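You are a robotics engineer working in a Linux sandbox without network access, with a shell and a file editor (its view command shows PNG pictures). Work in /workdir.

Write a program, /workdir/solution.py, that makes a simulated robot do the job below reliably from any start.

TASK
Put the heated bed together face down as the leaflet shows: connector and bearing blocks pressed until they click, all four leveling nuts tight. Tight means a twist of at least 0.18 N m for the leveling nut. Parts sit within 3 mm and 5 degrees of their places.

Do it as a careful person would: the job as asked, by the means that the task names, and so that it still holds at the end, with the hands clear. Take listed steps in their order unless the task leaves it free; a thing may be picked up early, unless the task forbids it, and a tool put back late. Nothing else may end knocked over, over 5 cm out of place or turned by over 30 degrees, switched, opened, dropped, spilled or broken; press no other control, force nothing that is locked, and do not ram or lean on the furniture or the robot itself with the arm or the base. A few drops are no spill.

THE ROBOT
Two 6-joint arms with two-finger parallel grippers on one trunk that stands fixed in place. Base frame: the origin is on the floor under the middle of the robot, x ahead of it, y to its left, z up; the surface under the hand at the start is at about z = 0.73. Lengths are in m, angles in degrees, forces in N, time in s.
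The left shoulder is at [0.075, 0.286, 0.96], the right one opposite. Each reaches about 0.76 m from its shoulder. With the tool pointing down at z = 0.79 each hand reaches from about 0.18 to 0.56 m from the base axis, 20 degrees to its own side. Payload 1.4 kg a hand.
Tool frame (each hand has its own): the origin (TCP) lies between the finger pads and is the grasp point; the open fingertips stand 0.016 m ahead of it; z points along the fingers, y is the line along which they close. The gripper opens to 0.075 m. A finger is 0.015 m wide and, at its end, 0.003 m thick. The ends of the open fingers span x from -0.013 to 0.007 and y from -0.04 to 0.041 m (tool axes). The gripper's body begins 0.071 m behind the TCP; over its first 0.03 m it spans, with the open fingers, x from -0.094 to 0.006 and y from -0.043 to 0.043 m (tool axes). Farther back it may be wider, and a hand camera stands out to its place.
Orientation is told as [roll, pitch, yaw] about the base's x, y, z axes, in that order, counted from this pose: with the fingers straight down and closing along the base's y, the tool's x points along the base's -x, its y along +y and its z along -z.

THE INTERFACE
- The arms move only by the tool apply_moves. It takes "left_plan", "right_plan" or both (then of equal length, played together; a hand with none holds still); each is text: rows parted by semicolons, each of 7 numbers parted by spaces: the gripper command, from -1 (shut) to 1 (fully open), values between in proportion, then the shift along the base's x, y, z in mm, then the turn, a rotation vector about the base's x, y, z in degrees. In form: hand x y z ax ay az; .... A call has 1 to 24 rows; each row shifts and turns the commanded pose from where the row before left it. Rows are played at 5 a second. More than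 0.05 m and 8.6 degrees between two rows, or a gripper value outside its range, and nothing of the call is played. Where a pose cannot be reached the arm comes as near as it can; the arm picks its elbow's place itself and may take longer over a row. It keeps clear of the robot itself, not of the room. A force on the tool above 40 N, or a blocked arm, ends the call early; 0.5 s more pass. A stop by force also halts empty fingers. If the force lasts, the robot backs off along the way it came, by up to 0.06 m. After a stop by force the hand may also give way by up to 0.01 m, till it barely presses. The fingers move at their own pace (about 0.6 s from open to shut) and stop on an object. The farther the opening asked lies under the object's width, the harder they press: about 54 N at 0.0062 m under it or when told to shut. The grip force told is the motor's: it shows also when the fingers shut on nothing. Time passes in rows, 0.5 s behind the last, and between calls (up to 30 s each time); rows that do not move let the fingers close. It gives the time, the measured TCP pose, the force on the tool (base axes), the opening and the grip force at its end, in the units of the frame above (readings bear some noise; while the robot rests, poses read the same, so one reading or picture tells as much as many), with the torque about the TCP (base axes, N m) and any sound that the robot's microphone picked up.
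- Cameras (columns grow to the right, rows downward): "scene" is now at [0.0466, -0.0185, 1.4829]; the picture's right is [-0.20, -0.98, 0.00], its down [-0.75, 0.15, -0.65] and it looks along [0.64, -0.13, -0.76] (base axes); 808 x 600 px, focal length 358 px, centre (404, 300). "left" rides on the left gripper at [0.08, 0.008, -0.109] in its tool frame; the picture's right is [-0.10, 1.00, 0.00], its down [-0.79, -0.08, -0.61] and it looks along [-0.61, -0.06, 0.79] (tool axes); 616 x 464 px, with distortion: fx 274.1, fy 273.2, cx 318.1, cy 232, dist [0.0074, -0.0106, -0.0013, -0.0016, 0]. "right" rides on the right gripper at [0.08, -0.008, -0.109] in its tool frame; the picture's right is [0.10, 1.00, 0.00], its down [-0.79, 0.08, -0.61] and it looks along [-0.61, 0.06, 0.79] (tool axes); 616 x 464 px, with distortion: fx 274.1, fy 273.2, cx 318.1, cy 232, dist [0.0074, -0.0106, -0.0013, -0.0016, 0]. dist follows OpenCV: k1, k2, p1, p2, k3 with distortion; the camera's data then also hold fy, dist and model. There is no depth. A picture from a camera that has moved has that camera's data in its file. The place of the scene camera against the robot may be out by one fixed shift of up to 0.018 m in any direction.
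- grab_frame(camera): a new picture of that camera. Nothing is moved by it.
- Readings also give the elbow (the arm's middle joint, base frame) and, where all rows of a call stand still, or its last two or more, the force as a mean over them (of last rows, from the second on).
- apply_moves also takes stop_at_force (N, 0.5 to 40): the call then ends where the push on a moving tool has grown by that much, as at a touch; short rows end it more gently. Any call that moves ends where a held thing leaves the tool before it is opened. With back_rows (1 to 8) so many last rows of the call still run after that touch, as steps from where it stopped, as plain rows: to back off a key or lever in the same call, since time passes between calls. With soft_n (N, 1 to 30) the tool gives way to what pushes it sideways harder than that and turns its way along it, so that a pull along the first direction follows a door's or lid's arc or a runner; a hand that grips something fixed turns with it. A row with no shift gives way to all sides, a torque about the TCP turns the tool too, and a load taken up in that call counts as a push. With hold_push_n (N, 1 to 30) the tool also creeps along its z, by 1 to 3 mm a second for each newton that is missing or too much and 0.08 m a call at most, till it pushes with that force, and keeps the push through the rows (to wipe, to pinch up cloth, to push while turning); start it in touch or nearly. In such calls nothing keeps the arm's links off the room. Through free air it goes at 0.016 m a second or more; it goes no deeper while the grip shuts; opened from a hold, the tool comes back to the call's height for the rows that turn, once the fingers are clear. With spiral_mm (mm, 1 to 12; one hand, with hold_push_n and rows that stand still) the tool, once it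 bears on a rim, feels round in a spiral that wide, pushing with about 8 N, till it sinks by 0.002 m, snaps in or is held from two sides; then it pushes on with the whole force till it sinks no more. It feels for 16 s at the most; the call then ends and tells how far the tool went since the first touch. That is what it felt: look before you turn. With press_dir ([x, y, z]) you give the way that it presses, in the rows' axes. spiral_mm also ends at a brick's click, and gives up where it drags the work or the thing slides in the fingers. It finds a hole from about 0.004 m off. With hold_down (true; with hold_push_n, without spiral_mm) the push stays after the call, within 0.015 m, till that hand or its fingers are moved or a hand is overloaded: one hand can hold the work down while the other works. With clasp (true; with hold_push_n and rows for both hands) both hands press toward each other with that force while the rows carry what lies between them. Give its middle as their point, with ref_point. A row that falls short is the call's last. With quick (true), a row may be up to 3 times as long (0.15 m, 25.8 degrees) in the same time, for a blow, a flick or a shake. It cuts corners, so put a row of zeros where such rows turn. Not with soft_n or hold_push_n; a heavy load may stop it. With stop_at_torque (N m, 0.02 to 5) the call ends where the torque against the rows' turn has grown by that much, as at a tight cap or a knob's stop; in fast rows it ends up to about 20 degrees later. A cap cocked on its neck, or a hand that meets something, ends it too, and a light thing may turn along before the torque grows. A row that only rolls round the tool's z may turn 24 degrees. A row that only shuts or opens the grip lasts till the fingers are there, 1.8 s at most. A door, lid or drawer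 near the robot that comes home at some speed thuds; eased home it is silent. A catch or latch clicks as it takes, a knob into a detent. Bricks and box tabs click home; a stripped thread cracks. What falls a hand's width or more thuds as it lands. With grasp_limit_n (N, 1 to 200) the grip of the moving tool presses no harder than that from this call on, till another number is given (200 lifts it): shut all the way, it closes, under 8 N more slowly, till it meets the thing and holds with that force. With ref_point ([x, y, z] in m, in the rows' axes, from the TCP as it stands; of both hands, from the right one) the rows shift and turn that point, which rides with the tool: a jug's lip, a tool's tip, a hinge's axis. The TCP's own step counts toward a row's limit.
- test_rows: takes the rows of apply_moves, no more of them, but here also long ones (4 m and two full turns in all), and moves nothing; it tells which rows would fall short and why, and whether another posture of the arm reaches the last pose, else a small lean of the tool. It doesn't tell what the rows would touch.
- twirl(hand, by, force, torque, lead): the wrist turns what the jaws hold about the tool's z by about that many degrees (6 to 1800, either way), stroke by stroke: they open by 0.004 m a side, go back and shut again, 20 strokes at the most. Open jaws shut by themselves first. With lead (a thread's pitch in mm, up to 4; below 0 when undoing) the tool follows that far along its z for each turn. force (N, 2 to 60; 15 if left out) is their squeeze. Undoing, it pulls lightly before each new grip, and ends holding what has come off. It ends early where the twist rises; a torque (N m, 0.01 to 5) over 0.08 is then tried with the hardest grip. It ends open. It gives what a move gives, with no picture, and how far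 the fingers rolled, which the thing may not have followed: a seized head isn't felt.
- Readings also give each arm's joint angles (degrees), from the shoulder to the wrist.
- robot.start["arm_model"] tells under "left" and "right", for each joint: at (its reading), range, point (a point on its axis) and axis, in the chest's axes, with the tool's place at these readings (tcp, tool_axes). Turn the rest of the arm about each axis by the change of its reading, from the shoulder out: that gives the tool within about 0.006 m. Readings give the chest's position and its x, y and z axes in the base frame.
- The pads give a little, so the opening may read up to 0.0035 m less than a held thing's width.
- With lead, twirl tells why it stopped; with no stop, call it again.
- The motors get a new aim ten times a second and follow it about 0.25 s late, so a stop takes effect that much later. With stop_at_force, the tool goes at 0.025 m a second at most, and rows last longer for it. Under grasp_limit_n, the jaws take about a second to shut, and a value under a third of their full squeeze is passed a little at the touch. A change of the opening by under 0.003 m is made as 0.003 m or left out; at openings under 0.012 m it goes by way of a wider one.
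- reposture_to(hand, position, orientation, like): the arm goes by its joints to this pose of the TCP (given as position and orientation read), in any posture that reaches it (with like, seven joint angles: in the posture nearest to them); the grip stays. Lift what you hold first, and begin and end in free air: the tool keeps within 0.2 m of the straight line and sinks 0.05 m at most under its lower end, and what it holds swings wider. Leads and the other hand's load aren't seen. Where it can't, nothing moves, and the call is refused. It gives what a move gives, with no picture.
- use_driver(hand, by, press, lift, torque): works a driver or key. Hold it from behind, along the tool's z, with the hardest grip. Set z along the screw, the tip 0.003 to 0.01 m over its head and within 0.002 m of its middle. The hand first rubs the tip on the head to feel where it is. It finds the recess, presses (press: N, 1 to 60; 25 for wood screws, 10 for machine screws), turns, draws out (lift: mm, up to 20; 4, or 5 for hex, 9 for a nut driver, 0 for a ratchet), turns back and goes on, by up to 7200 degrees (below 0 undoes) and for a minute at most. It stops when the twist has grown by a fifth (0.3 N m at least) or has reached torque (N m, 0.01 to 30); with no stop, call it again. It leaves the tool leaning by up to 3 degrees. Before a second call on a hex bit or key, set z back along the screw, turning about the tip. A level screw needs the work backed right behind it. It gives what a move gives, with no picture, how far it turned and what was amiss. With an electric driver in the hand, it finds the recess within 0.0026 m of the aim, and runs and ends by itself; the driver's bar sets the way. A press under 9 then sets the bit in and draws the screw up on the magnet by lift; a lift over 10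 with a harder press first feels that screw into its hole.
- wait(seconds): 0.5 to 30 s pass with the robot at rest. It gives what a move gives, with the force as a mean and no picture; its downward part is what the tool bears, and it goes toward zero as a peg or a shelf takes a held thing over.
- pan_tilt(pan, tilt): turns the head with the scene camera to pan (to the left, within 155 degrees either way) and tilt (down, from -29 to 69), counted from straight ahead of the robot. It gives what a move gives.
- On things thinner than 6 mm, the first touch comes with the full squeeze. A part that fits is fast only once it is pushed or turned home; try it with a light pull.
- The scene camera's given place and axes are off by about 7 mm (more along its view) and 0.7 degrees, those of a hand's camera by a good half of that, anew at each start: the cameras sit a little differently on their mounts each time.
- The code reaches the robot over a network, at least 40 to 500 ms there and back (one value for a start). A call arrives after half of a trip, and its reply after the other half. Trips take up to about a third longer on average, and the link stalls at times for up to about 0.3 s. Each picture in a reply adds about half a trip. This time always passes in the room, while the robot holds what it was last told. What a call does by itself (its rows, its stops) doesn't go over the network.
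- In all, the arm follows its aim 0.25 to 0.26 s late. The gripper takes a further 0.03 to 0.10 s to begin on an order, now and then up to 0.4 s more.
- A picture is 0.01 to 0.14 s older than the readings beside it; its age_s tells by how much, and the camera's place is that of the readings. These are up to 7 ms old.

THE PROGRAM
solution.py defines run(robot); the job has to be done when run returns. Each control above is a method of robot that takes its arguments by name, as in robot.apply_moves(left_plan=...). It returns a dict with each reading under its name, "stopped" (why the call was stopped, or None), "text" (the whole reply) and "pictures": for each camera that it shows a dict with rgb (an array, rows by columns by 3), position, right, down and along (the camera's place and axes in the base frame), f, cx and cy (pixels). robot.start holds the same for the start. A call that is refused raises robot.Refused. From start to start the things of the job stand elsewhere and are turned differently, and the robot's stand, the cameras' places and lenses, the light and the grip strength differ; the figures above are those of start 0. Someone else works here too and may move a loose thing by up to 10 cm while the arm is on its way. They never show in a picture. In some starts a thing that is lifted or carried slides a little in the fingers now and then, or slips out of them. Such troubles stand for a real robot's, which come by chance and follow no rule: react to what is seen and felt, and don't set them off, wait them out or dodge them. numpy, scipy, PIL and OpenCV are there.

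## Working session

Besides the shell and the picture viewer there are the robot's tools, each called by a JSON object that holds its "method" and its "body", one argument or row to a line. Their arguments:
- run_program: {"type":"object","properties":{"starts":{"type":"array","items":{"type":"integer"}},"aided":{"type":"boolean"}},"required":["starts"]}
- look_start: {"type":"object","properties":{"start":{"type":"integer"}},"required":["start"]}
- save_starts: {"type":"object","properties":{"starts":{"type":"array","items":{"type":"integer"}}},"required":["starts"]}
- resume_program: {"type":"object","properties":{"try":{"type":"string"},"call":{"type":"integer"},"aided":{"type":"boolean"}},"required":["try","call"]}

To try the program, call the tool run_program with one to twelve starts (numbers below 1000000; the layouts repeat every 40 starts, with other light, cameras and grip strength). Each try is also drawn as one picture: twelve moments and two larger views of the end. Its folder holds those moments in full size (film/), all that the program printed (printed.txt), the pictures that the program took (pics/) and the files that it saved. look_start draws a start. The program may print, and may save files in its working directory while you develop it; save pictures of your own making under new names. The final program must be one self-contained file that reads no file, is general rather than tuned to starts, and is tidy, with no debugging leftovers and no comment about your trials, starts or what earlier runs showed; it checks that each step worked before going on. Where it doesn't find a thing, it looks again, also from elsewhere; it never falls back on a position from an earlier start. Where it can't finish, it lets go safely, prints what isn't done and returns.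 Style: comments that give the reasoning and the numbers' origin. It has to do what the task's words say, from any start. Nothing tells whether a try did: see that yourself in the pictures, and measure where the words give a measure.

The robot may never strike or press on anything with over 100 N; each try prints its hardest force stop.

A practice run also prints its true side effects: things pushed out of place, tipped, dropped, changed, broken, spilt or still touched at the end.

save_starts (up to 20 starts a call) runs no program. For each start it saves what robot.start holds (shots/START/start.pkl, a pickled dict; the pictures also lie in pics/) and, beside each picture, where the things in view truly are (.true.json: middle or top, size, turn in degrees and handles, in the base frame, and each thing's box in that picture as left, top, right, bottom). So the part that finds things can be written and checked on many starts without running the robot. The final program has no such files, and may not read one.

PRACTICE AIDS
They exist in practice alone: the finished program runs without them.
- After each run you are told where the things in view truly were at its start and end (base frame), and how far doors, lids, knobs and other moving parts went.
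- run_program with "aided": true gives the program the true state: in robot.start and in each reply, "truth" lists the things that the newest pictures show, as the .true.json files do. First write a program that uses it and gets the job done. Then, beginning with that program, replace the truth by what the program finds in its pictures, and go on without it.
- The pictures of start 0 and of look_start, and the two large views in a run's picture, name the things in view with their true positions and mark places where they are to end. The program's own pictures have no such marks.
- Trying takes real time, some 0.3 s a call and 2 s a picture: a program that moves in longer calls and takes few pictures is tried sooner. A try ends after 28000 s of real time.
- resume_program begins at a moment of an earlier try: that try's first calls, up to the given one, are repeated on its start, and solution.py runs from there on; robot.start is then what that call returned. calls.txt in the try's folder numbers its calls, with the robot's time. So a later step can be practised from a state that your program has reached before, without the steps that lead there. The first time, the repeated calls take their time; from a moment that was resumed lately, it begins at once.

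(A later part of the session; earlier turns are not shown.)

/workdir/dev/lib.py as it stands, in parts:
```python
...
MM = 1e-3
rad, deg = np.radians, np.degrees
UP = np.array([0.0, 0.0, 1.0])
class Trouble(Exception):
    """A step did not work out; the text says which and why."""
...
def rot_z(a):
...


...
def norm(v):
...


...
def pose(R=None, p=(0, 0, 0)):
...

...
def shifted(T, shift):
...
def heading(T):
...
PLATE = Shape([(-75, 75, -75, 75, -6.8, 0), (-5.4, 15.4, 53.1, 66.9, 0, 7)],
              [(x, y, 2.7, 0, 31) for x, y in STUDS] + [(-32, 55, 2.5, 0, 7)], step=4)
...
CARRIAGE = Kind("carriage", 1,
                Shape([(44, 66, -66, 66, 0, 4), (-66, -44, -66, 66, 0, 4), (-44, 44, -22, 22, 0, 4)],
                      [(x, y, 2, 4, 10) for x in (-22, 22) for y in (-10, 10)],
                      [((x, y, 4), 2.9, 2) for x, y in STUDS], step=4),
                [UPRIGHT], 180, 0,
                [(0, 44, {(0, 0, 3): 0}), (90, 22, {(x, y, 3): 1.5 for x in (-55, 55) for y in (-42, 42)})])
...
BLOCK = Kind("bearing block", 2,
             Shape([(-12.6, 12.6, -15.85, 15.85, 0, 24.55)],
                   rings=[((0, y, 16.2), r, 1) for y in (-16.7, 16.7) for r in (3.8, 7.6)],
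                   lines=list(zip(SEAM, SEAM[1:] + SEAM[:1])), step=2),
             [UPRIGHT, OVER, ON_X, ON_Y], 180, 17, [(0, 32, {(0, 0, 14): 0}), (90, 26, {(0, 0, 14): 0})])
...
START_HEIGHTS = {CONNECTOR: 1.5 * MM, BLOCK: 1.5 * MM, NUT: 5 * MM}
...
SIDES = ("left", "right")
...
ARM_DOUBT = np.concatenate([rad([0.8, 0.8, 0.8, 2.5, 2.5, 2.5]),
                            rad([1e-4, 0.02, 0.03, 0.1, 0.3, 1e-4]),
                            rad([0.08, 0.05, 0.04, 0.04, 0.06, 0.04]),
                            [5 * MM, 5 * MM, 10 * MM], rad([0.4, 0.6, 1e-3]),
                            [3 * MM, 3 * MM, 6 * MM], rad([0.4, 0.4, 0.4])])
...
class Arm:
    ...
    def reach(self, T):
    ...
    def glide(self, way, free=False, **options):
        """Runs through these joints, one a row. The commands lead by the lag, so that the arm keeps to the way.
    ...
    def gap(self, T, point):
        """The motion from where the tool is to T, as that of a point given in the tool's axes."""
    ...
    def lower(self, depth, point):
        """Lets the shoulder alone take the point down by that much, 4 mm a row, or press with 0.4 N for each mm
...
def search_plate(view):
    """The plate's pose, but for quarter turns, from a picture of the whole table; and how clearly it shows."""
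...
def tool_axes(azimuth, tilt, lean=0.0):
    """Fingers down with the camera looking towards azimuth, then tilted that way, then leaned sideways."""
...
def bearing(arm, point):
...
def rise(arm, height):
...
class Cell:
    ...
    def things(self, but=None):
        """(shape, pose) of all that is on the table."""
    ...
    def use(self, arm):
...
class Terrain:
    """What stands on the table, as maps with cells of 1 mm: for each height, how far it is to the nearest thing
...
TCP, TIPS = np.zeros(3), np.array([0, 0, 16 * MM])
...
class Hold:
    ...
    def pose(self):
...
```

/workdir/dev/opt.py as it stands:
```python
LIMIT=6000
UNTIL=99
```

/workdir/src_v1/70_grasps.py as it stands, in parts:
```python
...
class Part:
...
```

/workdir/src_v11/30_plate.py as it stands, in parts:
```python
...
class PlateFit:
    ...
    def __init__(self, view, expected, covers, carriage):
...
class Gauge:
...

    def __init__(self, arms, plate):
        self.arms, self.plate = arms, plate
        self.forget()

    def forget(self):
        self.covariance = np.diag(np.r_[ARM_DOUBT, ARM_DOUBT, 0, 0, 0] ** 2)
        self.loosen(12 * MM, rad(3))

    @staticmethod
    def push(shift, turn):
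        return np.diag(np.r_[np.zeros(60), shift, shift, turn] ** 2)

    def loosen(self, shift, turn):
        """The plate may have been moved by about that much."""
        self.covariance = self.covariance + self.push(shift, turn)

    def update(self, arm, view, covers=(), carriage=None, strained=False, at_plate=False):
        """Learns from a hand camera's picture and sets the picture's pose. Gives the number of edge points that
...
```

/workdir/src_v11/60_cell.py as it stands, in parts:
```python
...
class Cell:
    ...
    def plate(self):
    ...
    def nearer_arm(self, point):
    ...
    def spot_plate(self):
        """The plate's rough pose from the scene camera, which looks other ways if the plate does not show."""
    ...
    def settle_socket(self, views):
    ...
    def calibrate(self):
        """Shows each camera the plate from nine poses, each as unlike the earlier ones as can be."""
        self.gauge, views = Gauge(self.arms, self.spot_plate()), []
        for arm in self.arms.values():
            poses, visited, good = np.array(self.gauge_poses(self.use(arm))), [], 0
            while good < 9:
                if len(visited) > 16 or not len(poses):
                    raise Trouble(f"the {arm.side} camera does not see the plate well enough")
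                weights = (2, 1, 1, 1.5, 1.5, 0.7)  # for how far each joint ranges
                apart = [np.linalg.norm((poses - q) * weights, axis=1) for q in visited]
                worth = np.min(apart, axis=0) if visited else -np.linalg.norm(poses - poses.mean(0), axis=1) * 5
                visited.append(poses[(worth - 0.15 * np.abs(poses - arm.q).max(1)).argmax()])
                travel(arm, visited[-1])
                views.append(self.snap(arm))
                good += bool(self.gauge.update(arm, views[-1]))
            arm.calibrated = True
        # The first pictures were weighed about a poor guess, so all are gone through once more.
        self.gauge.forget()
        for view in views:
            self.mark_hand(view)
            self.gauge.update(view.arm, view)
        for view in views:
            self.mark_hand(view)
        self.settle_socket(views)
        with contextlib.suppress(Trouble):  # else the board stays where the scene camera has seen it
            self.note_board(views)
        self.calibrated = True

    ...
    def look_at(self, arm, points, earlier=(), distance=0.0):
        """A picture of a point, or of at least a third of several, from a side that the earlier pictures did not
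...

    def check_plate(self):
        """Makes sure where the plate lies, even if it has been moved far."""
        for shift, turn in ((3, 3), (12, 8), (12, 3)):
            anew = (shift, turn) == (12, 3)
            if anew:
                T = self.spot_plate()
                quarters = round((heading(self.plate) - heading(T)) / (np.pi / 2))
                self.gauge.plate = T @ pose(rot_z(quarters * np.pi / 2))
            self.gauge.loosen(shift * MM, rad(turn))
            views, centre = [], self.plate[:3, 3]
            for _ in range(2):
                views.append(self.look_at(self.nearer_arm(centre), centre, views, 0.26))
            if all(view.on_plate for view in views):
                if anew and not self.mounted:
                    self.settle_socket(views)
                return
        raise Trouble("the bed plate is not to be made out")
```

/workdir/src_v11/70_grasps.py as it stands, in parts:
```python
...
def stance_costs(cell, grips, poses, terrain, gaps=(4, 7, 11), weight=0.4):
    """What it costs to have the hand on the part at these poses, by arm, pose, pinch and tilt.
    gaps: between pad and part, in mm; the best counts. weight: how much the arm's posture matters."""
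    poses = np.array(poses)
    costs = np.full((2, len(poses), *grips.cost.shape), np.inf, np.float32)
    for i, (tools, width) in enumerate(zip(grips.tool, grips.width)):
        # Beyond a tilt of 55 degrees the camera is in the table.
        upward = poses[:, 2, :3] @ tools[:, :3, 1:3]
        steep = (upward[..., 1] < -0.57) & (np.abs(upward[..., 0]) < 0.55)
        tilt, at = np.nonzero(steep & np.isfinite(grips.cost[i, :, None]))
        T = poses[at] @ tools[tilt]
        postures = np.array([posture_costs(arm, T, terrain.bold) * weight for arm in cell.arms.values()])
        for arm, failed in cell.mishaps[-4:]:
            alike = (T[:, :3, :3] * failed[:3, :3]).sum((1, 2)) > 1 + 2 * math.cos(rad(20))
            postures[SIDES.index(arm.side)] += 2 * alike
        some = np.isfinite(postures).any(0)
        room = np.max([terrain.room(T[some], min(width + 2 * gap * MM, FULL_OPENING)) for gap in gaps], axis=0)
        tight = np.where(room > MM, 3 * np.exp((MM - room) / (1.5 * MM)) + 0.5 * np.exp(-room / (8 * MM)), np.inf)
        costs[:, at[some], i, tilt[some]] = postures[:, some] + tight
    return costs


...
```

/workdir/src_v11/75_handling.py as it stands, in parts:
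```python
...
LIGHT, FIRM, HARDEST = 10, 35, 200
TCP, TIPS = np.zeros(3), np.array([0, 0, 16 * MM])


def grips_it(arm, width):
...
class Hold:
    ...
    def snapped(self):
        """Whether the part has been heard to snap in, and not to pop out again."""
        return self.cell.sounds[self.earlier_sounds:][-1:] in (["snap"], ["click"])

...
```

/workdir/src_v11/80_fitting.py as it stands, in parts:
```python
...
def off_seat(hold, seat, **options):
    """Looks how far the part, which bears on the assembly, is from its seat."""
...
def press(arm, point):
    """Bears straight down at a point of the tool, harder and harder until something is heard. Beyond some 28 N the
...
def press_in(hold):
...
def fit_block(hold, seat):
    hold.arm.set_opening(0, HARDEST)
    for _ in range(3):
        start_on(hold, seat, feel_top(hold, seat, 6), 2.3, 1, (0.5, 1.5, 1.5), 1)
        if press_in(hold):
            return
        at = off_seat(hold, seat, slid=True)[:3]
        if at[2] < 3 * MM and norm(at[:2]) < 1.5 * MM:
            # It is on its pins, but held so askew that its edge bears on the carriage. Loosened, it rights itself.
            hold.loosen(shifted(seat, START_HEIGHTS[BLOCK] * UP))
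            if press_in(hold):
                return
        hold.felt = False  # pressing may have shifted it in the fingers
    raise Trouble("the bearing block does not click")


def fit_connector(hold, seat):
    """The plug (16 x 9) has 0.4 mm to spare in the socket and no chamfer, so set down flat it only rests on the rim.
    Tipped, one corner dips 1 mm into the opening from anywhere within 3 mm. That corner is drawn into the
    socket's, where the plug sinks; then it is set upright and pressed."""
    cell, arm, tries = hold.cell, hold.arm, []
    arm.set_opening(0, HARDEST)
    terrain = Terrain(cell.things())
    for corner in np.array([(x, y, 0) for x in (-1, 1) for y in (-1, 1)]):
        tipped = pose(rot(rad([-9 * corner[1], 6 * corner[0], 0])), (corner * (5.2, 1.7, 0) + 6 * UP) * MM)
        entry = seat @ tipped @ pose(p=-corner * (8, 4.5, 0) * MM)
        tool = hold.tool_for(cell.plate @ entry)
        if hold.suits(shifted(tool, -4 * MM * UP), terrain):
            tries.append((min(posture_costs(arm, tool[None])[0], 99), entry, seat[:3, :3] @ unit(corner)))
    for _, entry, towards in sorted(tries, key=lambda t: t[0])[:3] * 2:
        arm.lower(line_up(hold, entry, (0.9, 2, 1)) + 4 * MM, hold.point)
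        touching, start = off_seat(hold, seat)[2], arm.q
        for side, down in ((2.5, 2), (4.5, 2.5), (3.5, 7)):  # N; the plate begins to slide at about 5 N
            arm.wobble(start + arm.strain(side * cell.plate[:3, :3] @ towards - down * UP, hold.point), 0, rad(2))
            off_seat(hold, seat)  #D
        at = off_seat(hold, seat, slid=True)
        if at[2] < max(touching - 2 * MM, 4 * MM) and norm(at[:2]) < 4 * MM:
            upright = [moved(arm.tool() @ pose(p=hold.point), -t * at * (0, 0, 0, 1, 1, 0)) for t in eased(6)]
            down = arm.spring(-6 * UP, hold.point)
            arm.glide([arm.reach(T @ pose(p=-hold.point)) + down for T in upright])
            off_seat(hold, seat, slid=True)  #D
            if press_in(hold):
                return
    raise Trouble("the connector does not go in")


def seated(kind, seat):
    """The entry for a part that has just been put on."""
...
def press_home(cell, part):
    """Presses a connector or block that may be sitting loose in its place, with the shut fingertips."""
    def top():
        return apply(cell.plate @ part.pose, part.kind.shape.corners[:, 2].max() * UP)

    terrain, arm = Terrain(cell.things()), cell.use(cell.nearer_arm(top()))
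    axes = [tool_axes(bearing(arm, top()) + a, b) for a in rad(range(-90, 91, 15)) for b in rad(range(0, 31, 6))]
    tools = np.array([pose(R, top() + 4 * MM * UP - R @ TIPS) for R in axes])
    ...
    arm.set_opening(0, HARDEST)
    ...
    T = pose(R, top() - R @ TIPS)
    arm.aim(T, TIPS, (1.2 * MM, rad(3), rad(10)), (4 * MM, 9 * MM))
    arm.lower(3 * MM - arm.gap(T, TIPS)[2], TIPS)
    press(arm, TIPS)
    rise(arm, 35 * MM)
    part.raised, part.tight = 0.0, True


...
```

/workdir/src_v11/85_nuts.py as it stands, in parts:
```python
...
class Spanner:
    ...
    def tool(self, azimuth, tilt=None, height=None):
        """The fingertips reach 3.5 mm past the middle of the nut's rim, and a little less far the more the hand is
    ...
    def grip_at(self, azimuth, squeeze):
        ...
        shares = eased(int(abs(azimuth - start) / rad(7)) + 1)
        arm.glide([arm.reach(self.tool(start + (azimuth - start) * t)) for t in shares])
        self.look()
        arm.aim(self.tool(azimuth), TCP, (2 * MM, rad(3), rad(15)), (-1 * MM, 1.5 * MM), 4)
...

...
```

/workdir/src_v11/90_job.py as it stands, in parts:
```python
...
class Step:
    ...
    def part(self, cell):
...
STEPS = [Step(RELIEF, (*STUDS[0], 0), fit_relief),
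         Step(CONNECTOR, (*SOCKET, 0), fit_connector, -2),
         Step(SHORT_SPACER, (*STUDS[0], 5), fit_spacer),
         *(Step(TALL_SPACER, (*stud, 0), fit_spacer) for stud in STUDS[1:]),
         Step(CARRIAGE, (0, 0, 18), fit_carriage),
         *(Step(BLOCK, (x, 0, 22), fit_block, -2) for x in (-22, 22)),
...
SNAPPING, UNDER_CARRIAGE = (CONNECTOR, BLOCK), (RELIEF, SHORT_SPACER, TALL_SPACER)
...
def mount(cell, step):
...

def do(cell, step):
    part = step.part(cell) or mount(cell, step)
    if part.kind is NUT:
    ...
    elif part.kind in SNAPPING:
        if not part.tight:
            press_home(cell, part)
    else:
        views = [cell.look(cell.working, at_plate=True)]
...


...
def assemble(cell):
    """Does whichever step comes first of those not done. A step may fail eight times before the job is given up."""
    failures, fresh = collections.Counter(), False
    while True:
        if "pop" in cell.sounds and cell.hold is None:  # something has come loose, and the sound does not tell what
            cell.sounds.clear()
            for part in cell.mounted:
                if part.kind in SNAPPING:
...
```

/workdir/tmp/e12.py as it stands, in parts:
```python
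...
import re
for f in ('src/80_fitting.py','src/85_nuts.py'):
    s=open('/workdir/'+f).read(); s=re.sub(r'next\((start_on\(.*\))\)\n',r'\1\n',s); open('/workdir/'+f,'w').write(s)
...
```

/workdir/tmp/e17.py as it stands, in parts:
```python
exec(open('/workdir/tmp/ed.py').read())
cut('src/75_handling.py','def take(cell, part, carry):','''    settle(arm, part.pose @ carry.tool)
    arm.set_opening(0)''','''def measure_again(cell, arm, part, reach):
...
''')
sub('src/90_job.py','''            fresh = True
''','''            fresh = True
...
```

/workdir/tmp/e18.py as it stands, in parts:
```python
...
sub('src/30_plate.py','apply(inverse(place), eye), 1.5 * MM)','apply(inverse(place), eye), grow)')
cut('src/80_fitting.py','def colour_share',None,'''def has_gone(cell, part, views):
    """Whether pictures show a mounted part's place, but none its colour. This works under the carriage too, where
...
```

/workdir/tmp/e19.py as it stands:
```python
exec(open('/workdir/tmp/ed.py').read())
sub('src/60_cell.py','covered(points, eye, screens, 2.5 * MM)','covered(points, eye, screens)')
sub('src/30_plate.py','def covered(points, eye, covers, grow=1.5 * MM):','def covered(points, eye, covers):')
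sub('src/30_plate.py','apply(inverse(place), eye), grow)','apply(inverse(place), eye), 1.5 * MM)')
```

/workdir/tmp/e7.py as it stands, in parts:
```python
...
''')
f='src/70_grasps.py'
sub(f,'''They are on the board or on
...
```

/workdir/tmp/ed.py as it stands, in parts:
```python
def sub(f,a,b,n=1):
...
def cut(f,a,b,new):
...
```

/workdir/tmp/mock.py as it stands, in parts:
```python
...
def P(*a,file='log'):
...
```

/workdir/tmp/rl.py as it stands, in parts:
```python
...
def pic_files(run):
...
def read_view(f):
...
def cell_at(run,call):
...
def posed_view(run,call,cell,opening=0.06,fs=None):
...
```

```bash
cd /workdir; cat > tmp/e1.py <<'E'
exec(open('/workdir/tmp/ed.py').read())
# F6
cut('src/30_plate.py','    def __init__(self, arms, plate):','    @staticmethod','''    def __init__(self, arms, plate):
        self.arms, self.plate, self.covariance = arms, plate, np.zeros((63, 63))
        self.forget(1)

    def forget(self, share):
        """Goes back by that share towards knowing nothing."""
        at_first = np.diag(np.r_[ARM_DOUBT, ARM_DOUBT, 0, 0, 0] ** 2) + self.push(12 * MM, rad(3))
        self.covariance = self.covariance + share * (at_first - self.covariance)

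    def find_anew(self, plate):
        """Takes this for the plate's pose, and drops what was known of the former one."""
        kept = np.arange(63) < 60
        self.plate, self.covariance = plate, self.covariance * np.outer(kept, kept)

''')
sub('src/60_cell.py','''                good += bool(self.gauge.update(arm, views[-1]))
''','''                for share in (0, 0.03, 0.2):  # if it does not fit, a wrong line in an earlier one may be to blame
                    self.gauge.forget(share)
                    used = self.gauge.update(arm, views[-1])
                    if used is not None:
                        break
                good += bool(used)
''')
sub('src/60_cell.py','self.gauge.forget()\n','self.gauge.forget(1)\n')
# F4
cut('src/60_cell.py','    def check_plate(self):',None,'''    def check_plate(self):
        """Makes sure where the plate lies, even if it has been moved far."""
        def seen_within(shift, turn):
            self.gauge.loosen(shift * MM, rad(turn))
            views, centre = [], self.plate[:3, 3]
            for _ in range(2):
                views.append(self.look_at(self.nearer_arm(centre), centre, views, 0.26))
            return views if all(view.on_plate for view in views) else None

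        before = self.plate
        if seen_within(3, 3) or seen_within(12, 8):
            return
        # The scene camera tells the plate's turn but for quarter turns. With the carriage on, only the right one
        # of the two nearest fits; without it, the socket shows which it is.
        T = self.spot_plate()
        quarters = (heading(before) - heading(T)) / (np.pi / 2)
        for k in sorted(math.floor(quarters) + np.arange(2), key=lambda k: abs(k - quarters)):
            self.gauge.find_anew(T @ pose(rot_z(k * np.pi / 2)))
            views = seen_within(12, 3)
            if views:
                if not any(part.kind is CARRIAGE for part in self.mounted):
                    self.settle_socket(views)
                return
        self.gauge.find_anew(before)
        raise Trouble("the bed plate is not to be made out")
''')
# F3
sub('src/85_nuts.py','''        arm.glide([arm.reach(self.tool(start + (azimuth - start) * t)) for t in shares])
''','''        # A finger that strays onto a bearing block would swing the bed about the nut, which takes some 0.4 N m.
        guard = {"stop_at_torque": 0.22} if len(shares) > 3 else {}
        if not arm.glide([arm.reach(self.tool(start + (azimuth - start) * t)) for t in shares], **guard):
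            raise Trouble("a finger has met something on its way round the leveling nut")
''')
# F2
sub('src/70_grasps.py','''        for arm, failed in cell.mishaps[-4:]:
            alike = (T[:, :3, :3] * failed[:3, :3]).sum((1, 2)) > 1 + 2 * math.cos(rad(20))
            postures[SIDES.index(arm.side)] += 2 * alike
''','''        alike = np.zeros_like(postures)
        for arm, failed in cell.mishaps[-4:]:
            alike[SIDES.index(arm.side)] += (T[:, :3, :3] * failed[:3, :3]).sum((1, 2)) > 1 + 2 * math.cos(rad(20))
        postures += 0.8 * alike ** 2  # one mishap may be chance; where they repeat, the stance is to blame
''')
sub('src/80_fitting.py','''            hold.loosen(shifted(seat, START_HEIGHTS[BLOCK] * UP))
            if press_in(hold):
                return
''','''            hold.loosen(shifted(seat, START_HEIGHTS[BLOCK] * UP))
            press_in(hold)
            return  # without a click it is left to press_home, which is free to choose a stiffer posture
''')
sub('src/80_fitting.py','''            off_seat(hold, seat, slid=True)  #D
            if press_in(hold):
                return
''','''            off_seat(hold, seat, slid=True)  #D
            if press_in(hold):
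                return
            at = off_seat(hold, seat, slid=True)
            if at[2] < 2.5 * MM and norm(at[:2]) < 1.5 * MM and norm(at[3:]) < rad(4):
                return  # it is in the socket, and press_home does the rest
''')
# F1
sub('src/80_fitting.py','''    """Presses a connector or block that may be sitting loose in its place, with the shut fingertips."""''',
'''    """Presses a connector or block that may be sitting loose in its place, with the shut fingertips. Gives how
    much too high its top is then felt to be; about -10 mm if they meet nothing."""''')
sub('src/80_fitting.py','''    arm.lower(3 * MM - arm.gap(T, TIPS)[2], TIPS)
    press(arm, TIPS)
    rise(arm, 35 * MM)
    part.raised, part.tight = 0.0, True
''','''    arm.lower(10 * MM - arm.gap(T, TIPS)[2], TIPS)
    if arm.gap(T, TIPS)[2] < 5 * MM:
        press(arm, TIPS)
    height = -arm.gap(T, TIPS)[2]
    P('  pressed home', part.kind.name, height * 1e3, cell.sounds)  #D
    rise(arm, 35 * MM)
    return height
''')
sub('src/90_job.py','''def do(cell, step):
''','''def make_fast(cell, step, part):
    """Sees to a connector or block that has not been heard to snap in, or may have popped out again. One that was
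    in all along is silent, so the count of all snaps and pops has to tell. One that sits wrongly is put on anew."""
    height = press_home(cell, part)
    snapped = len(cell.sounds) - 2 * cell.sounds.count("pop")
    if abs(height) < 4 * MM and snapped > sum(other.tight for other in cell.mounted if other.kind in SNAPPING):
        part.raised, part.tight = 0.0, True
        return
    cell.mounted.remove(part)
    if height < -4 * MM:
        cell.begun.discard(STEPS.index(step))  # or the empty place might once more be taken for the part
        raise Trouble(f"the {part.kind.name} is not in its place")
    cell.loose.append(Part(part.kind, shifted(cell.plate @ part.pose, height * UP)))
    if not mount(cell, step).tight:
        raise Trouble(f"the {part.kind.name} does not click")


def do(cell, step):
''')
sub('src/90_job.py','''        if not part.tight:
            press_home(cell, part)
''','''        if not part.tight:
            make_fast(cell, step, part)
''')
sub('src/90_job.py','''    failures, fresh = collections.Counter(), False
    while True:
        if "pop" in cell.sounds and cell.hold is None:  # something has come loose, and the sound does not tell what
            cell.sounds.clear()
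''','''    failures, fresh, pops = collections.Counter(), False, 0
    while True:
        if cell.sounds.count("pop") > pops and cell.hold is None:  # the sound does not tell what has come loose
            pops = cell.sounds.count("pop")
''')
E
python3 tmp/e1.py; python3 build.py final; grep -n "press 41\|press 34\|loosened" runs/04*/log.txt | head -20; cat tmp/mock.py | head -120
```

```text
built 2956 lines; long: []
runs/043_start107/log.txt:102:  press 34 True [1.7, 1.2, 27.5] [ 0.1  2.1  1.3 -0.1  0.2 -0.1] []
runs/043_start107/log.txt:103:  press 41 True [2.5, 2.0, 32.7] [ 0.1  2.4  1.3 -0.2  0.2 -0.1] []
runs/043_start98/log.txt:289:  press 34 False [0.3, -0.1, 6.5] [-0.2 -0.6  3.9 -2.2  0.6 -0.6] []
runs/043_start98/log.txt:291:  press 41 False [0.1, -0.5, 0.2] [-0.4 -2.3  6.7 -4.5  1.2 -1. ] []
runs/043_start98/log.txt:294:  loosened 25.1 93 #703 TRUE-mine [-0.9  0.5  1.4] tilt 4 yaw -1
runs/043_start98/log.txt:303:  press 34 False [2.2, -2.9, 6.0] [ 0.  -0.2  3.2 -1.9  0.2 -0.2] []
runs/043_start98/log.txt:305:  press 41 False [2.1, -3.4, 4.5] [-0.2 -1.6  6.3 -4.4  0.9 -0.2] []
runs/043_start98/log.txt:374:  press 34 False [0.7, 0.1, 4.4] [-0.2 -0.2  2.7 -1.7  0.3  0.3] []
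runs/043_start98/log.txt:376:  press 41 False [3.3, -4.5, 4.8] [-0.3 -1.3  5.9 -4.   0.9  0.2] []
"""dry run of the whole job with perfect perception: finds python errors, reach failures, collisions, time"""
import sys,time,json,glob,pickle,traceback,os
src=''.join(open(f).read() for f in sorted(glob.glob('/workdir/src/*.py')))
exec(src); exec(open('/workdir/dev/tools.py').read())
VERB=os.environ.get('V'); OUT=[]
def P(*a,file='log'):
    if file!='log': return
    if VERB: print(*[round(float(x),2) if isinstance(x,(float,np.floating)) else x for x in a],flush=True)
    if a[0]=='=====': OUT.append(f"{KEY[[k for k in KINDS if k.name==a[2]][0]][:4]}{'' if a[3] else '~'}{a[6][0]}{a[5]:.0f}")
    if a[0]=='===== aside': OUT.append(f'aside:{a[1][:4]}{a[2]:.0f}')
    if a[0]=='drag': OUT.append('DRAG')
    if a[0]=='better place' and a[4] is None: OUT.append(f'<{a[1]:.1f} at {a[3][:2].round()} carr {np.round(a[5],1)}>')
    if a[0]=='===== rake': OUT.append(f'(tilt {a[5]:.0f} past {a[6]:.0f})')
    if a[0]=='  spanner': OUT.append(f'[{a[1][0]}{a[4]:.0f}/{a[6]-a[7]:.0f}]')
    if a[0]=='TROUBLE': OUT.append(f'\n   TROUBLE({a[1]}; {a[3]})')
def shot(*a,**k): pass
def checkpoint(c,n):
    if sum('TROUBLE' in o for o in OUT)>1: raise KeyError('two troubles')
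    if int(n)>=int(os.environ.get('UNTIL',99)): raise StopIteration
def truth_gap(*a): return ''
class Refused(Exception): pass
rng=np.random.default_rng(0)
class Mock:
    Refused=Refused
    def __init__(s,n):
        s.start=pickle.load(open(f'/workdir/shots/{n}/start.pkl','rb')); s.time=0; s.calls=0; s.pics=0; s.width=0; s.sound=''; s.turn=0; s.tz=.07; s.cell=None; s.key=None
        s.q={d:read_joints(d,s.start) for d in SIDES}; s.cmd={d:read_tool(d,s.start) for d in SIDES}; s.open={d:.075 for d in SIDES}
    def reply(s,stopped=None):
        s.calls+=1; r={'time':round(s.time,1),'stopped':stopped,'text':'heard: '+s.sound}; s.sound=''
        for d in SIDES:
            q=s.q[d]; T=chain(d,q)[0]; R=T[:3,:3]@POINTING_DOWN; g=1 if d=='right' else -1
            r.update({d+'_position':T[:3,3].tolist(),d+'_orientation':deg([math.atan2(R[2,1],R[2,2]),-math.asin(R[2,0]),heading(R)]),d+'_opening':s.open[d],
              d+'_joint angles':deg([g*q[0],q[1],0,q[2],q[3],np.pi/2-g*q[4],-g*q[5]]),d+'_force':[0,0,0],d+'_wrist_torque':[0,0,s.tz],d+'_grip_force':0})
        return r
    def follow(s,d):
        q=joints_for(d,s.cmd[d]); q[5]=s.q[d][5]+(q[5]-s.q[d][5]+np.pi)%(2*np.pi)-np.pi
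        if not np.isfinite(q).all() or (q<JOINT_LOW-rad([5,5,14,6,6,6])).any() or (q>JOINT_HIGH+rad(6)).any():
            OUT.append(f'\n   LIMIT({deg(q).round()} {[f.name for f in traceback.extract_stack()][-7:-3]})'); return
        e=q-s.q[d]; s.q[d]=s.q[d]+np.sign(e)*np.maximum(np.abs(e)-LAG,0)
    def apply_moves(s,**k):
        d='left' if 'left_plan' in k else 'right'; rows=np.array([[float(v) for v in r.split()] for r in k[d+'_plan'].split(';')]); assert len(rows)<=24
        Ts=[]; stopped=None; names=[f.name for f in traceback.extract_stack()]
        for r in rows:
            assert norm(r[1:4])<=50 and norm(r[4:])<=8.6 and abs(r[0])<=1,r
            s.cmd[d]=moved(s.cmd[d],np.r_[r[1:4]*MM,rad(r[4:])]); q0=s.q[d][5]; s.follow(d); s.time+=.2; s.open[d]=max((r[0]+1)/2*.075,s.width-.0015 if r[0]<-.99 else 0)
            Ts.append(s.cell.arms[d].tool(s.cell.arms[d].state(s.q[d])))
            if 'stop_at_torque' in k:
                s.turn+=abs(q0-s.q[d][5])/2/np.pi
                if s.turn>6: stopped='torque'; s.cmd[d]=chain(d,s.q[d])[0]; break
        s.tz=s.tz+.03 if 'tighten' in names and len(rows)==2 else .07
        if 'press' in names: s.sound='snap'
        s.time+=.8
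        if 'travel' in names and s.cell.board is not None:
            c=s.cell; things=c.things(); key=[(id(a),b.tobytes()) for a,b in things]
            if key!=s.key: s.key=key; s.terr=Terrain(things)
            room=s.terr.room(Ts,s.open[d]); 
            if c.hold: room=np.minimum(room,[s.terr.distance(apply(T@c.hold.on_tool,c.hold.kind.shape.corners)).min()-1e-3 for T in Ts])
            if room[2:].size and room[2:].min()<0: OUT.append(f'\n   HIT({room.min()*1e3:.0f} row {room.argmin()}/{len(room)} at {Ts[room.argmin()][:3,3]*1e3} {names[-7:-4]})')
        return s.reply(stopped)
    def reposture_to(s,hand,position,orientation,like=None):
        r,p,y=rad(orientation); s.cmd[hand]=pose(rot_z(y)@rot_y(p)@rot_x(r)@POINTING_DOWN,position); s.follow(hand); s.time+=2.5; return s.reply()
def pulse(s,step):
    r=s.robot; r.q[s.side]=r.q[s.side]+step+(step!=0)*rng.normal(size=6)*PULSE_SCATTER*.7; r.cmd[s.side]=s.command=chain(s.side,s.q)[0]; r.time+=1.4; s.note(r.reply()); return True
Arm.pulse=pulse
_wob=Arm.wobble
def wobble(s,*a):
    _wob(s,*a); h=s.robot.cell.hold
    if h.kind is CONNECTOR:
        T=h.pose.copy(); T[:3,3]=apply(h.cell.plate,(.005,.06,.003)); s.robot.q[s.side]=s.reach(h.tool_for(T)); s.note(s.robot.reply()); s.robot.cmd[s.side]=s.command=chain(s.side,s.q)[0]
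Arm.wobble=wobble
def look(c,arm,held=(),**k):
    v=View(c.robot.start['pictures'][arm.side]); v.pose,v.on_plate=arm.camera(),100; v.hand=inverse(v.pose)@arm.tool(); c.robot.pics+=1; c.robot.calls+=1; c.robot.time+=1; return v
Cell.look=look
class Sight:
    def __init__(s,view,kind,b=()): s.view=view; s.kind=kind; s.shape=kind.shape
    def score(s,T): return .8
def refine(sights,T,doubt,**k):
    if 'screw_down' in [f.name for f in traceback.extract_stack()]: T=T.copy(); T[2,3]=PLATE_Z+.022+max(6-ROBOT[0].turn,0)*.0008
    return T,.8
def likely_poses(sights,turns,point,reach,count): return [pose(turns[0],point-turns[0]@sights[0].kind.shape.centre)]
def has_gone(c,p,v): return False
_take,_drag,_screw,_set=take,drag_plate,screw_down,set_down
def take(c,p,k): c.robot.width=k.width; return _take(c,p,k)
def drag_plate(c,g): c.robot.width=.006; return _drag(c,g)
def screw_down(c,n): c.robot.width=.038; c.robot.turn=0; return _screw(c,n)
_rake=rake
def rake(c,p):
    import types; c.robot.width=0; c.robot.last=types.SimpleNamespace(part=Part(p.kind,shifted(p.pose,.045*unit((ARM_BASE[c.nearer_arm(p.centre).side]-p.centre)*(1,1,0))))); OUT.append('RAKE'); return _rake(c,p)
def set_down(h,g): ROBOT[0].last=h; return _set(h,g)
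def examine(c,kind,point,thorough=False):
    v=[c.look_at(c.nearer_arm(point),point)]; c.look_at(c.nearer_arm(point),point,v)
    T=c.robot.last.part.pose
    if kind.period==np.pi: T=max((T,T@pose(rot_z(np.pi))),key=lambda T:max((T[:3,:3]@r[2])[2] for r in kind.rests))
    F=laid_flat(kind,T)
    if F is None:
        rest=max(kind.rests,key=lambda r:(T[:3,:3]@r[2])[2]); up=T[:3,:3]@rest[2]
        if not kind.period and abs(T[2,2])<.6: up=unit(UP-T[:3,2]*T[2,2])
        F=turned(T,turn_onto(up,UP),apply(T,kind.shape.centre))
    p=Part(kind,F); p.pose=shifted(F,(ground(c.board,p.centre)-lowest(kind,F))*UP); c.loose.append(p); return p
def survey(c,attempts=2):
    for p in c.loose:
        v=[c.look_at(c.nearer_arm(p.centre),p.centre)]; c.look_at(c.nearer_arm(p.centre),p.centre,v)
    c.doubtful=[]
def calibrate(c):
    n=c.robot.n; seen={}; c.robot.cell=c
    for f in glob.glob(f'/workdir/shots/{n}/pics/*.true.json'):
        d=json.load(open(f)); d=d if isinstance(d,list) else d.get('things',d)
        for t in d:
            if 'size' in t: seen[t['name'],tuple(t['centre'])]=t
    tr=list(seen.values()); g=lambda s:[t for t in tr if s in t['name']][0]
    t=g('bed plate'); c.gauge=Gauge(c.arms,pose(rot_z(rad(t['yaw'])),(*t['centre'][:2],PLATE_Z)))
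    t=g('work board') if n!=15 else {'yaw':-90,'centre':(.59,0,.74)}; T=pose(rot_z(rad(t['yaw'])),(*t['centre'][:2],BOARD_Z)); c.board=T if T[0,1]>0 else T@pose(rot_z(np.pi))
    for t in tr:
        for k in KINDS:
            if KEY[k] in t['name']:
                p=np.array(t['centre']); Rm=rot_z(rad(t['yaw'])); tilt=t['tilt']
                if tilt>60:
                    Rm=Rm@rot_x(np.pi/2)
                    if tilt>170: Rm=Rm@rot_x(np.pi/2)
                elif tilt>2: Rm=rot(np.cross(UP,board_edge(c.board,p)[1])*rad(tilt))@Rm
```

```bash
cd /workdir; cat > tmp/e2.py <<'E'
exec(open('/workdir/tmp/ed.py').read())
sub('src/80_fitting.py','''    much too high its top is then felt to be; about -10 mm if they meet nothing."""''','''    much too high they first meet its top: 0 if it then snaps in, about -10 mm if they meet nothing."""''')
sub('src/80_fitting.py','''    if arm.gap(T, TIPS)[2] < 5 * MM:
        press(arm, TIPS)
    height = -arm.gap(T, TIPS)[2]
''','''    height = -arm.gap(T, TIPS)[2]
    if height > -4 * MM:
        press(arm, TIPS)
''')
sub('src/80_fitting.py','''    rise(arm, 35 * MM)
    return height
''','''    rise(arm, 35 * MM)
    return 0.0 if cell.sounds[earlier:][-1:] in SNAPS else height
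''')
sub('src/80_fitting.py','''    terrain, arm = Terrain(cell.things()), cell.use(cell.nearer_arm(top()))
    axes = [tool_axes(bearing(arm, top())''','''    terrain, arm, earlier = Terrain(cell.things()), cell.use(cell.nearer_arm(top())), len(cell.sounds)
    axes = [tool_axes(bearing(arm, top())''')
sub('src/75_handling.py','''[-1:] in (["snap"], ["click"])''','''[-1:] in SNAPS''')
sub('src/75_handling.py','''TCP, TIPS = np.zeros(3), np.array([0, 0, 16 * MM])
''','''TCP, TIPS = np.zeros(3), np.array([0, 0, 16 * MM])
SNAPS = (["snap"], ["click"])  # what is heard last of a part that has gone home
''')
sub('tmp/mock.py',"if 'stop_at_torque' in k:","if k.get('stop_at_torque',1)<.2:")
E
python3 tmp/e2.py; python3 build.py final; cat dev/full.py dev/res.py; sed -n 90,110p runs/043_start107/log.txt | cut -c1-200; ls runs/043_start107/*.pkl
cat > tmp/q.py <<'E'
exec(open('/workdir/tmp/rl.py').read())
run='043_start98'; fs=pic_files(run); cell=cell_at(run,1400)
sc=[c for c in sorted(fs) if 'scene' in fs[c] and c>1358][0]; print(sc, deg(heading(cell.plate)), cell.plate[:3,3])
v=read_view(fs[sc]); T,con=search_plate(v); print(T[:3,3],deg(heading(T)),con)
before=cell.plate; quarters=(heading(before)-heading(T))/(np.pi/2)
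import copy
err={s:cell.arms[s].errors.copy() for s in SIDES}; cov=cell.gauge.covariance.copy()
for k in sorted(math.floor(quarters)+np.arange(2),key=lambda k:abs(k-quarters)):
    for s in SIDES: cell.arms[s].errors=err[s].copy()
    cell.gauge.covariance=cov.copy(); cell.gauge.find_anew(T@pose(rot_z(k*np.pi/2))); cell.gauge.loosen(12*MM,rad(3)); out=[]
    for c in [c for c in sorted(fs) if c>sc and 'scene' not in fs[c]][:6]:
        v=posed_view(run,c,cell,0.06,fs)
        covers=[(PLATE,pose(p=-2*MM*UP))]+[(p.kind.shape,p.pose) for p in cell.mounted]
        out.append(cell.gauge.update(v.arm,v,covers,next(p.pose for p in cell.mounted if p.kind is CARRIAGE)))
    print(k,out,cell.plate[:3,3]*1e3,deg(heading(cell.plate)))
E
OMP_NUM_THREADS=1 timeout 200 python3 -u tmp/q.py
```

```text
built 2957 lines; long: []
_run=run
class Enough(BaseException): pass
_checkpoint=checkpoint
SEEN=[0]
def checkpoint(cell,name):
    _checkpoint(cell,name); SEEN[0]+=1
    if int(name)>=globals().get('UNTIL',99) or cell.robot.time>globals().get('LIMIT',5000): raise Enough
def run(robot):
    try: _run(counted(robot))
    except Enough: print('enough')
    P('END',ROBOT[0].calls,ROBOT[0].time,'cpu',time.process_time())
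def run(robot):
    global take_stock, Cell
    r=counted(robot); cell=restore(r,'/workdir/runs/'+FROM); real=take_stock; C=Cell
    def first(c):
        global take_stock; take_stock=real
    take_stock=first
    try:
        try: assemble(cell)
        except Trouble as t: print('stopped',t)
        for arm in cell.arms.values(): park(arm)
    except Enough: print('enough')
    P('END',r.calls,r.time,'cpu',time.process_time())
  in place? connector 0.37 [-0.4  0.4  0.5  1.8  0.9  0.9] 126 #280 TRUE-mine [  36.1 -209.2   -9.3] tilt 90 yaw -44
  in place? connector 0.46 [-0.4 -0.9  0.4 -2.4  1.3  1.6] 149 #282 TRUE-mine [  36.1 -209.2   -9.3] tilt 90 yaw -44
spots short spacer [(0.77, 268, 95), (0.28, 415, 597), (0.18, 463, 597)]
spots tall spacer [(0.9, 433, 137), (0.84, 385, 50), (0.56, 395, 597), (0.54, 375, 505), (0.49, 483, 597)]
spots carriage [(0.85, 543, 167)]
spots bearing block [(0.81, 365, -313), (0.64, 303, -48)]
spots leveling nut [(0.95, 598, -330), (0.94, 533, -355), (0.93, 405, -198), (0.87, 620, -153), (0.58, 545, 595), (0.58, 503, 597)]
SAVED c01_296 call 296 cpu 43.16
  press 10 True [1.2, 0.9, 7.5] [-0.   1.   0.8  0.2  0.1 -0. ] []
  press 16 True [0.1, 0.4, 11.1] [ 0.   1.2  0.8  0.   0.1 -0.1] []
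  press 22 True [2.0, 1.5, 18.3] [ 0.   1.4  0.9 -0.   0.1 -0. ] []
  press 28 True [1.3, 1.6, 24.1] [ 0.1  1.6  1.3 -0.1  0.2 -0.1] []
  press 34 True [1.7, 1.2, 27.5] [ 0.1  2.1  1.3 -0.1  0.2 -0.1] []
  press 41 True [2.5, 2.0, 32.7] [ 0.1  2.4  1.3 -0.2  0.2 -0.1] []
SAVED c02_312 call 312 cpu 43.42
===== 550.5 short spacer final cost 1.35 right from [265.9 100.6 736.5] 0.0 to [ 475.5 -141.8  753.8] 0.0 tilts 18.0 18.0 [-3.6  0.  18.4] 16.0 [21. 41. 97. 21.  6. 19.]
  take short spacer 0.91 [ 1.1 -0.2 -0.   0.   0.   0. ] 0 open 43.5 #316 TRUE-mine [-0.7  0.5 -0.5] tilt 0 yaw 0
  take short spacer 0.9 [ 0.1  0.6 -0.  -0.   0.   0. ] 0 open 43.5 #319 TRUE-mine [-0.8 -0.1 -0.5] tilt 0 yaw 0
  shut 13.6 16.0 30.8
   look 0.78 0  moved [ 0.7 -0.4 -0.   0.   0.   0. ] 0 #322 TRUE-mine [-0.7 -0.9  0.5] tilt 0 yaw 0
   look 0.73 148  moved [0. 0. 0. 0. 0. 0.] 1 #326 TRUE-mine [-1.9 -0.8  0.9] tilt 0 yaw 0
runs/043_start107/c00_167.pkl
runs/043_start107/c01_203.pkl
runs/043_start107/c01_296.pkl
runs/043_start107/c02_312.pkl
runs/043_start107/c03_345.pkl
runs/043_start107/c04_376.pkl
runs/043_start107/c05_406.pkl
runs/043_start107/c06_444.pkl
runs/043_start107/c07_500.pkl
runs/043_start107/c08_561.pkl
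runs/043_start107/c09_637.pkl
runs/043_start107/c10_834.pkl
runs/043_start107/c11_1026.pkl
runs/043_start107/c12_1217.pkl
runs/043_start107/looks.pkl
1370 2.5183737412838805 [ 0.5 -0.2  0.7]
[ 0.6 -0.2  0.7] 57.99999999999999 0.45236802
-1 [None, None, None, None, None, None] [ 556.  -178.   748.8] -32.000000000000014
0 [None, np.int64(123), np.int64(122), np.int64(129), np.int64(125), np.int64(129)] [ 525.7 -180.6  748.8] 57.35717775284114
```

```bash
cd /workdir; cat > tmp/e3.py <<'E'
exec(open('/workdir/tmp/ed.py').read())
sub('src/60_cell.py','''            for _ in range(2):
                views.append(self.look_at(self.nearer_arm(centre), centre, views, 0.26))
            return views if all(view.on_plate for view in views) else None
''','''            for i in range(3):  # two pictures in a row have to show it
                views.append(self.look_at(self.nearer_arm(centre), centre, views, 0.26))
                if i and not views[i].on_plate:
                    break
                if i and views[i - 1].on_plate:
                    return views[-2:]
            return None
''')
sub('src/60_cell.py','views = seen_within(12, 3)','views = seen_within(16, 3)')
sub('tmp/q.py','loosen(12*MM','loosen(16*MM')
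E
python3 tmp/e3.py; OMP_NUM_THREADS=1 timeout 200 python3 -u tmp/q.py; cat > dev/hack.py <<'E'
_press=press; SKIP=[2]
def press(arm,point):
    # the first in-hand press and the first press_home do nothing
    if SKIP[0]>0: SKIP[0]-=1; P('HACK no press'); return
    _press(arm,point)
_cp2=checkpoint; POP=[1]
def checkpoint(cell,name):
    if int(name)==2 and POP[0]: POP[0]=0; cell.sounds+=['pop','snap']; P('HACK pop')
    _cp2(cell,name)
E
echo "FROM='043_start107/c01_296.pkl'; UNTIL=3; LIMIT=3000" > dev/opt.py; python3 build.py tools full res hack opt; (OMP_NUM_THREADS=1 timeout 280 python3 -u tmp/mock.py 5 | cut -c1-300 | tail -8)
```

```text
1370 2.5183737412838805 [ 0.5 -0.2  0.7]
[ 0.6 -0.2  0.7] 57.99999999999999 0.45236802
-1 [None, None, None, None, None, None] [ 556.  -178.   748.8] -32.000000000000014
0 [None, np.int64(124), np.int64(127), np.int64(134), np.int64(130), np.int64(124)] [ 524.6 -181.1  748.8] 57.30577030245199
built 3113 lines; long: []
5 aside:tall10 DRAG <0.8 at [422. -97.] carr [0.2 0.1]> reli~l5 relir2 conn~l11 conn~r8 connr2 shorl2 tallr1 tallr1 talll1 carrl1 blocr1 bloc~r6 blocr1 nutr1 [r17/170] nutl3 [r12/180] nutr1 [r17/170] nutr1 [r12/180] | 2671s calls 1239 pics 284 cpu 51
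```

{"method": "resume_program", "body": {
  "try": "043_start107",
  "call": 296,
  "aided": true
}}

```text
start 107: the program ran to its end; ended at 1318 s after 560 calls; force stops 0; side effects: none; picture: runs/044_start107/film.png
truly, at the start (base frame, m): heated bed plate middle [0.525, -0.035, 0.76], turned 177.0 degrees; strain relief middle [0.348, 0.115, 0.748], turned -179.0 degrees; tall bed spacer middle [0.327, 0.292, 0.739], turned 75.0 degrees; tall bed spacer middle [0.442, 0.136, 0.751], turned -55.0 degrees; short bed spacer middle [0.276, 0.1, 0.736], turned 84.0 degrees; tall bed spacer middle [0.477, 0.067, 0.751], turned -22.0 degrees; bed carriage middle [0.552, 0.165, 0.756], turned -90.0 degrees; heater connector middle [0.355, 0.053, 0.748], turned 79.0 degrees; linear bearing block middle [0.31, -0.047, 0.746], turned -97.0 degrees; linear bearing block middle [0.372, -0.311, 0.754], turned 36.0 degrees; leveling nut middle [0.626, -0.155, 0.748], turned -118.0 degrees; leveling nut middle [0.605, -0.331, 0.748], turned 140.0 degrees; leveling nut middle [0.414, -0.199, 0.748], turned 91.0 degrees; leveling nut middle [0.539, -0.356, 0.748], turned 158.0 degrees; green work board middle [0.49, -0.05, 0.74], turned -90.0 degrees; orange cloth middle [0.478, 0.466, 0.748], its own corners [[0.584, 0.489, 0.731], [0.477, 0.495, 0.731], [0.412, 0.396, 0.744], [0.52, 0.521, 0.732]], 25% lying open
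truly, at the end (base frame, m): heated bed plate middle [0.424, -0.09, 0.76], turned 174.0 degrees; strain relief middle [0.46, -0.164, 0.755], turned 174.0 degrees; tall bed spacer middle [0.327, 0.292, 0.739], turned 75.0 degrees; tall bed spacer middle [0.442, 0.136, 0.751], turned -55.0 degrees; short bed spacer middle [0.473, -0.15, 0.76], turned 32.0 degrees; tall bed spacer middle [0.396, 0.048, 0.751], turned -21.0 degrees; bed carriage middle [0.552, 0.165, 0.756], turned -90.0 degrees; heater connector middle [0.413, -0.149, 0.76], turned 174.0 degrees; linear bearing block middle [0.31, -0.047, 0.746], turned -97.0 degrees; linear bearing block middle [0.372, -0.311, 0.754], turned 36.0 degrees; leveling nut middle [0.626, -0.155, 0.748], turned -118.0 degrees; leveling nut middle [0.605, -0.331, 0.748], turned 140.0 degrees; leveling nut middle [0.414, -0.199, 0.748], turned 91.0 degrees; leveling nut middle [0.539, -0.356, 0.748], turned 158.0 degrees; green work board middle [0.49, -0.05, 0.74], turned -90.0 degrees; orange cloth middle [0.478, 0.466, 0.748], its own corners [[0.584, 0.489, 0.731], [0.477, 0.495, 0.731], [0.412, 0.396, 0.744], [0.52, 0.521, 0.732]], 25% lying open
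enough
```

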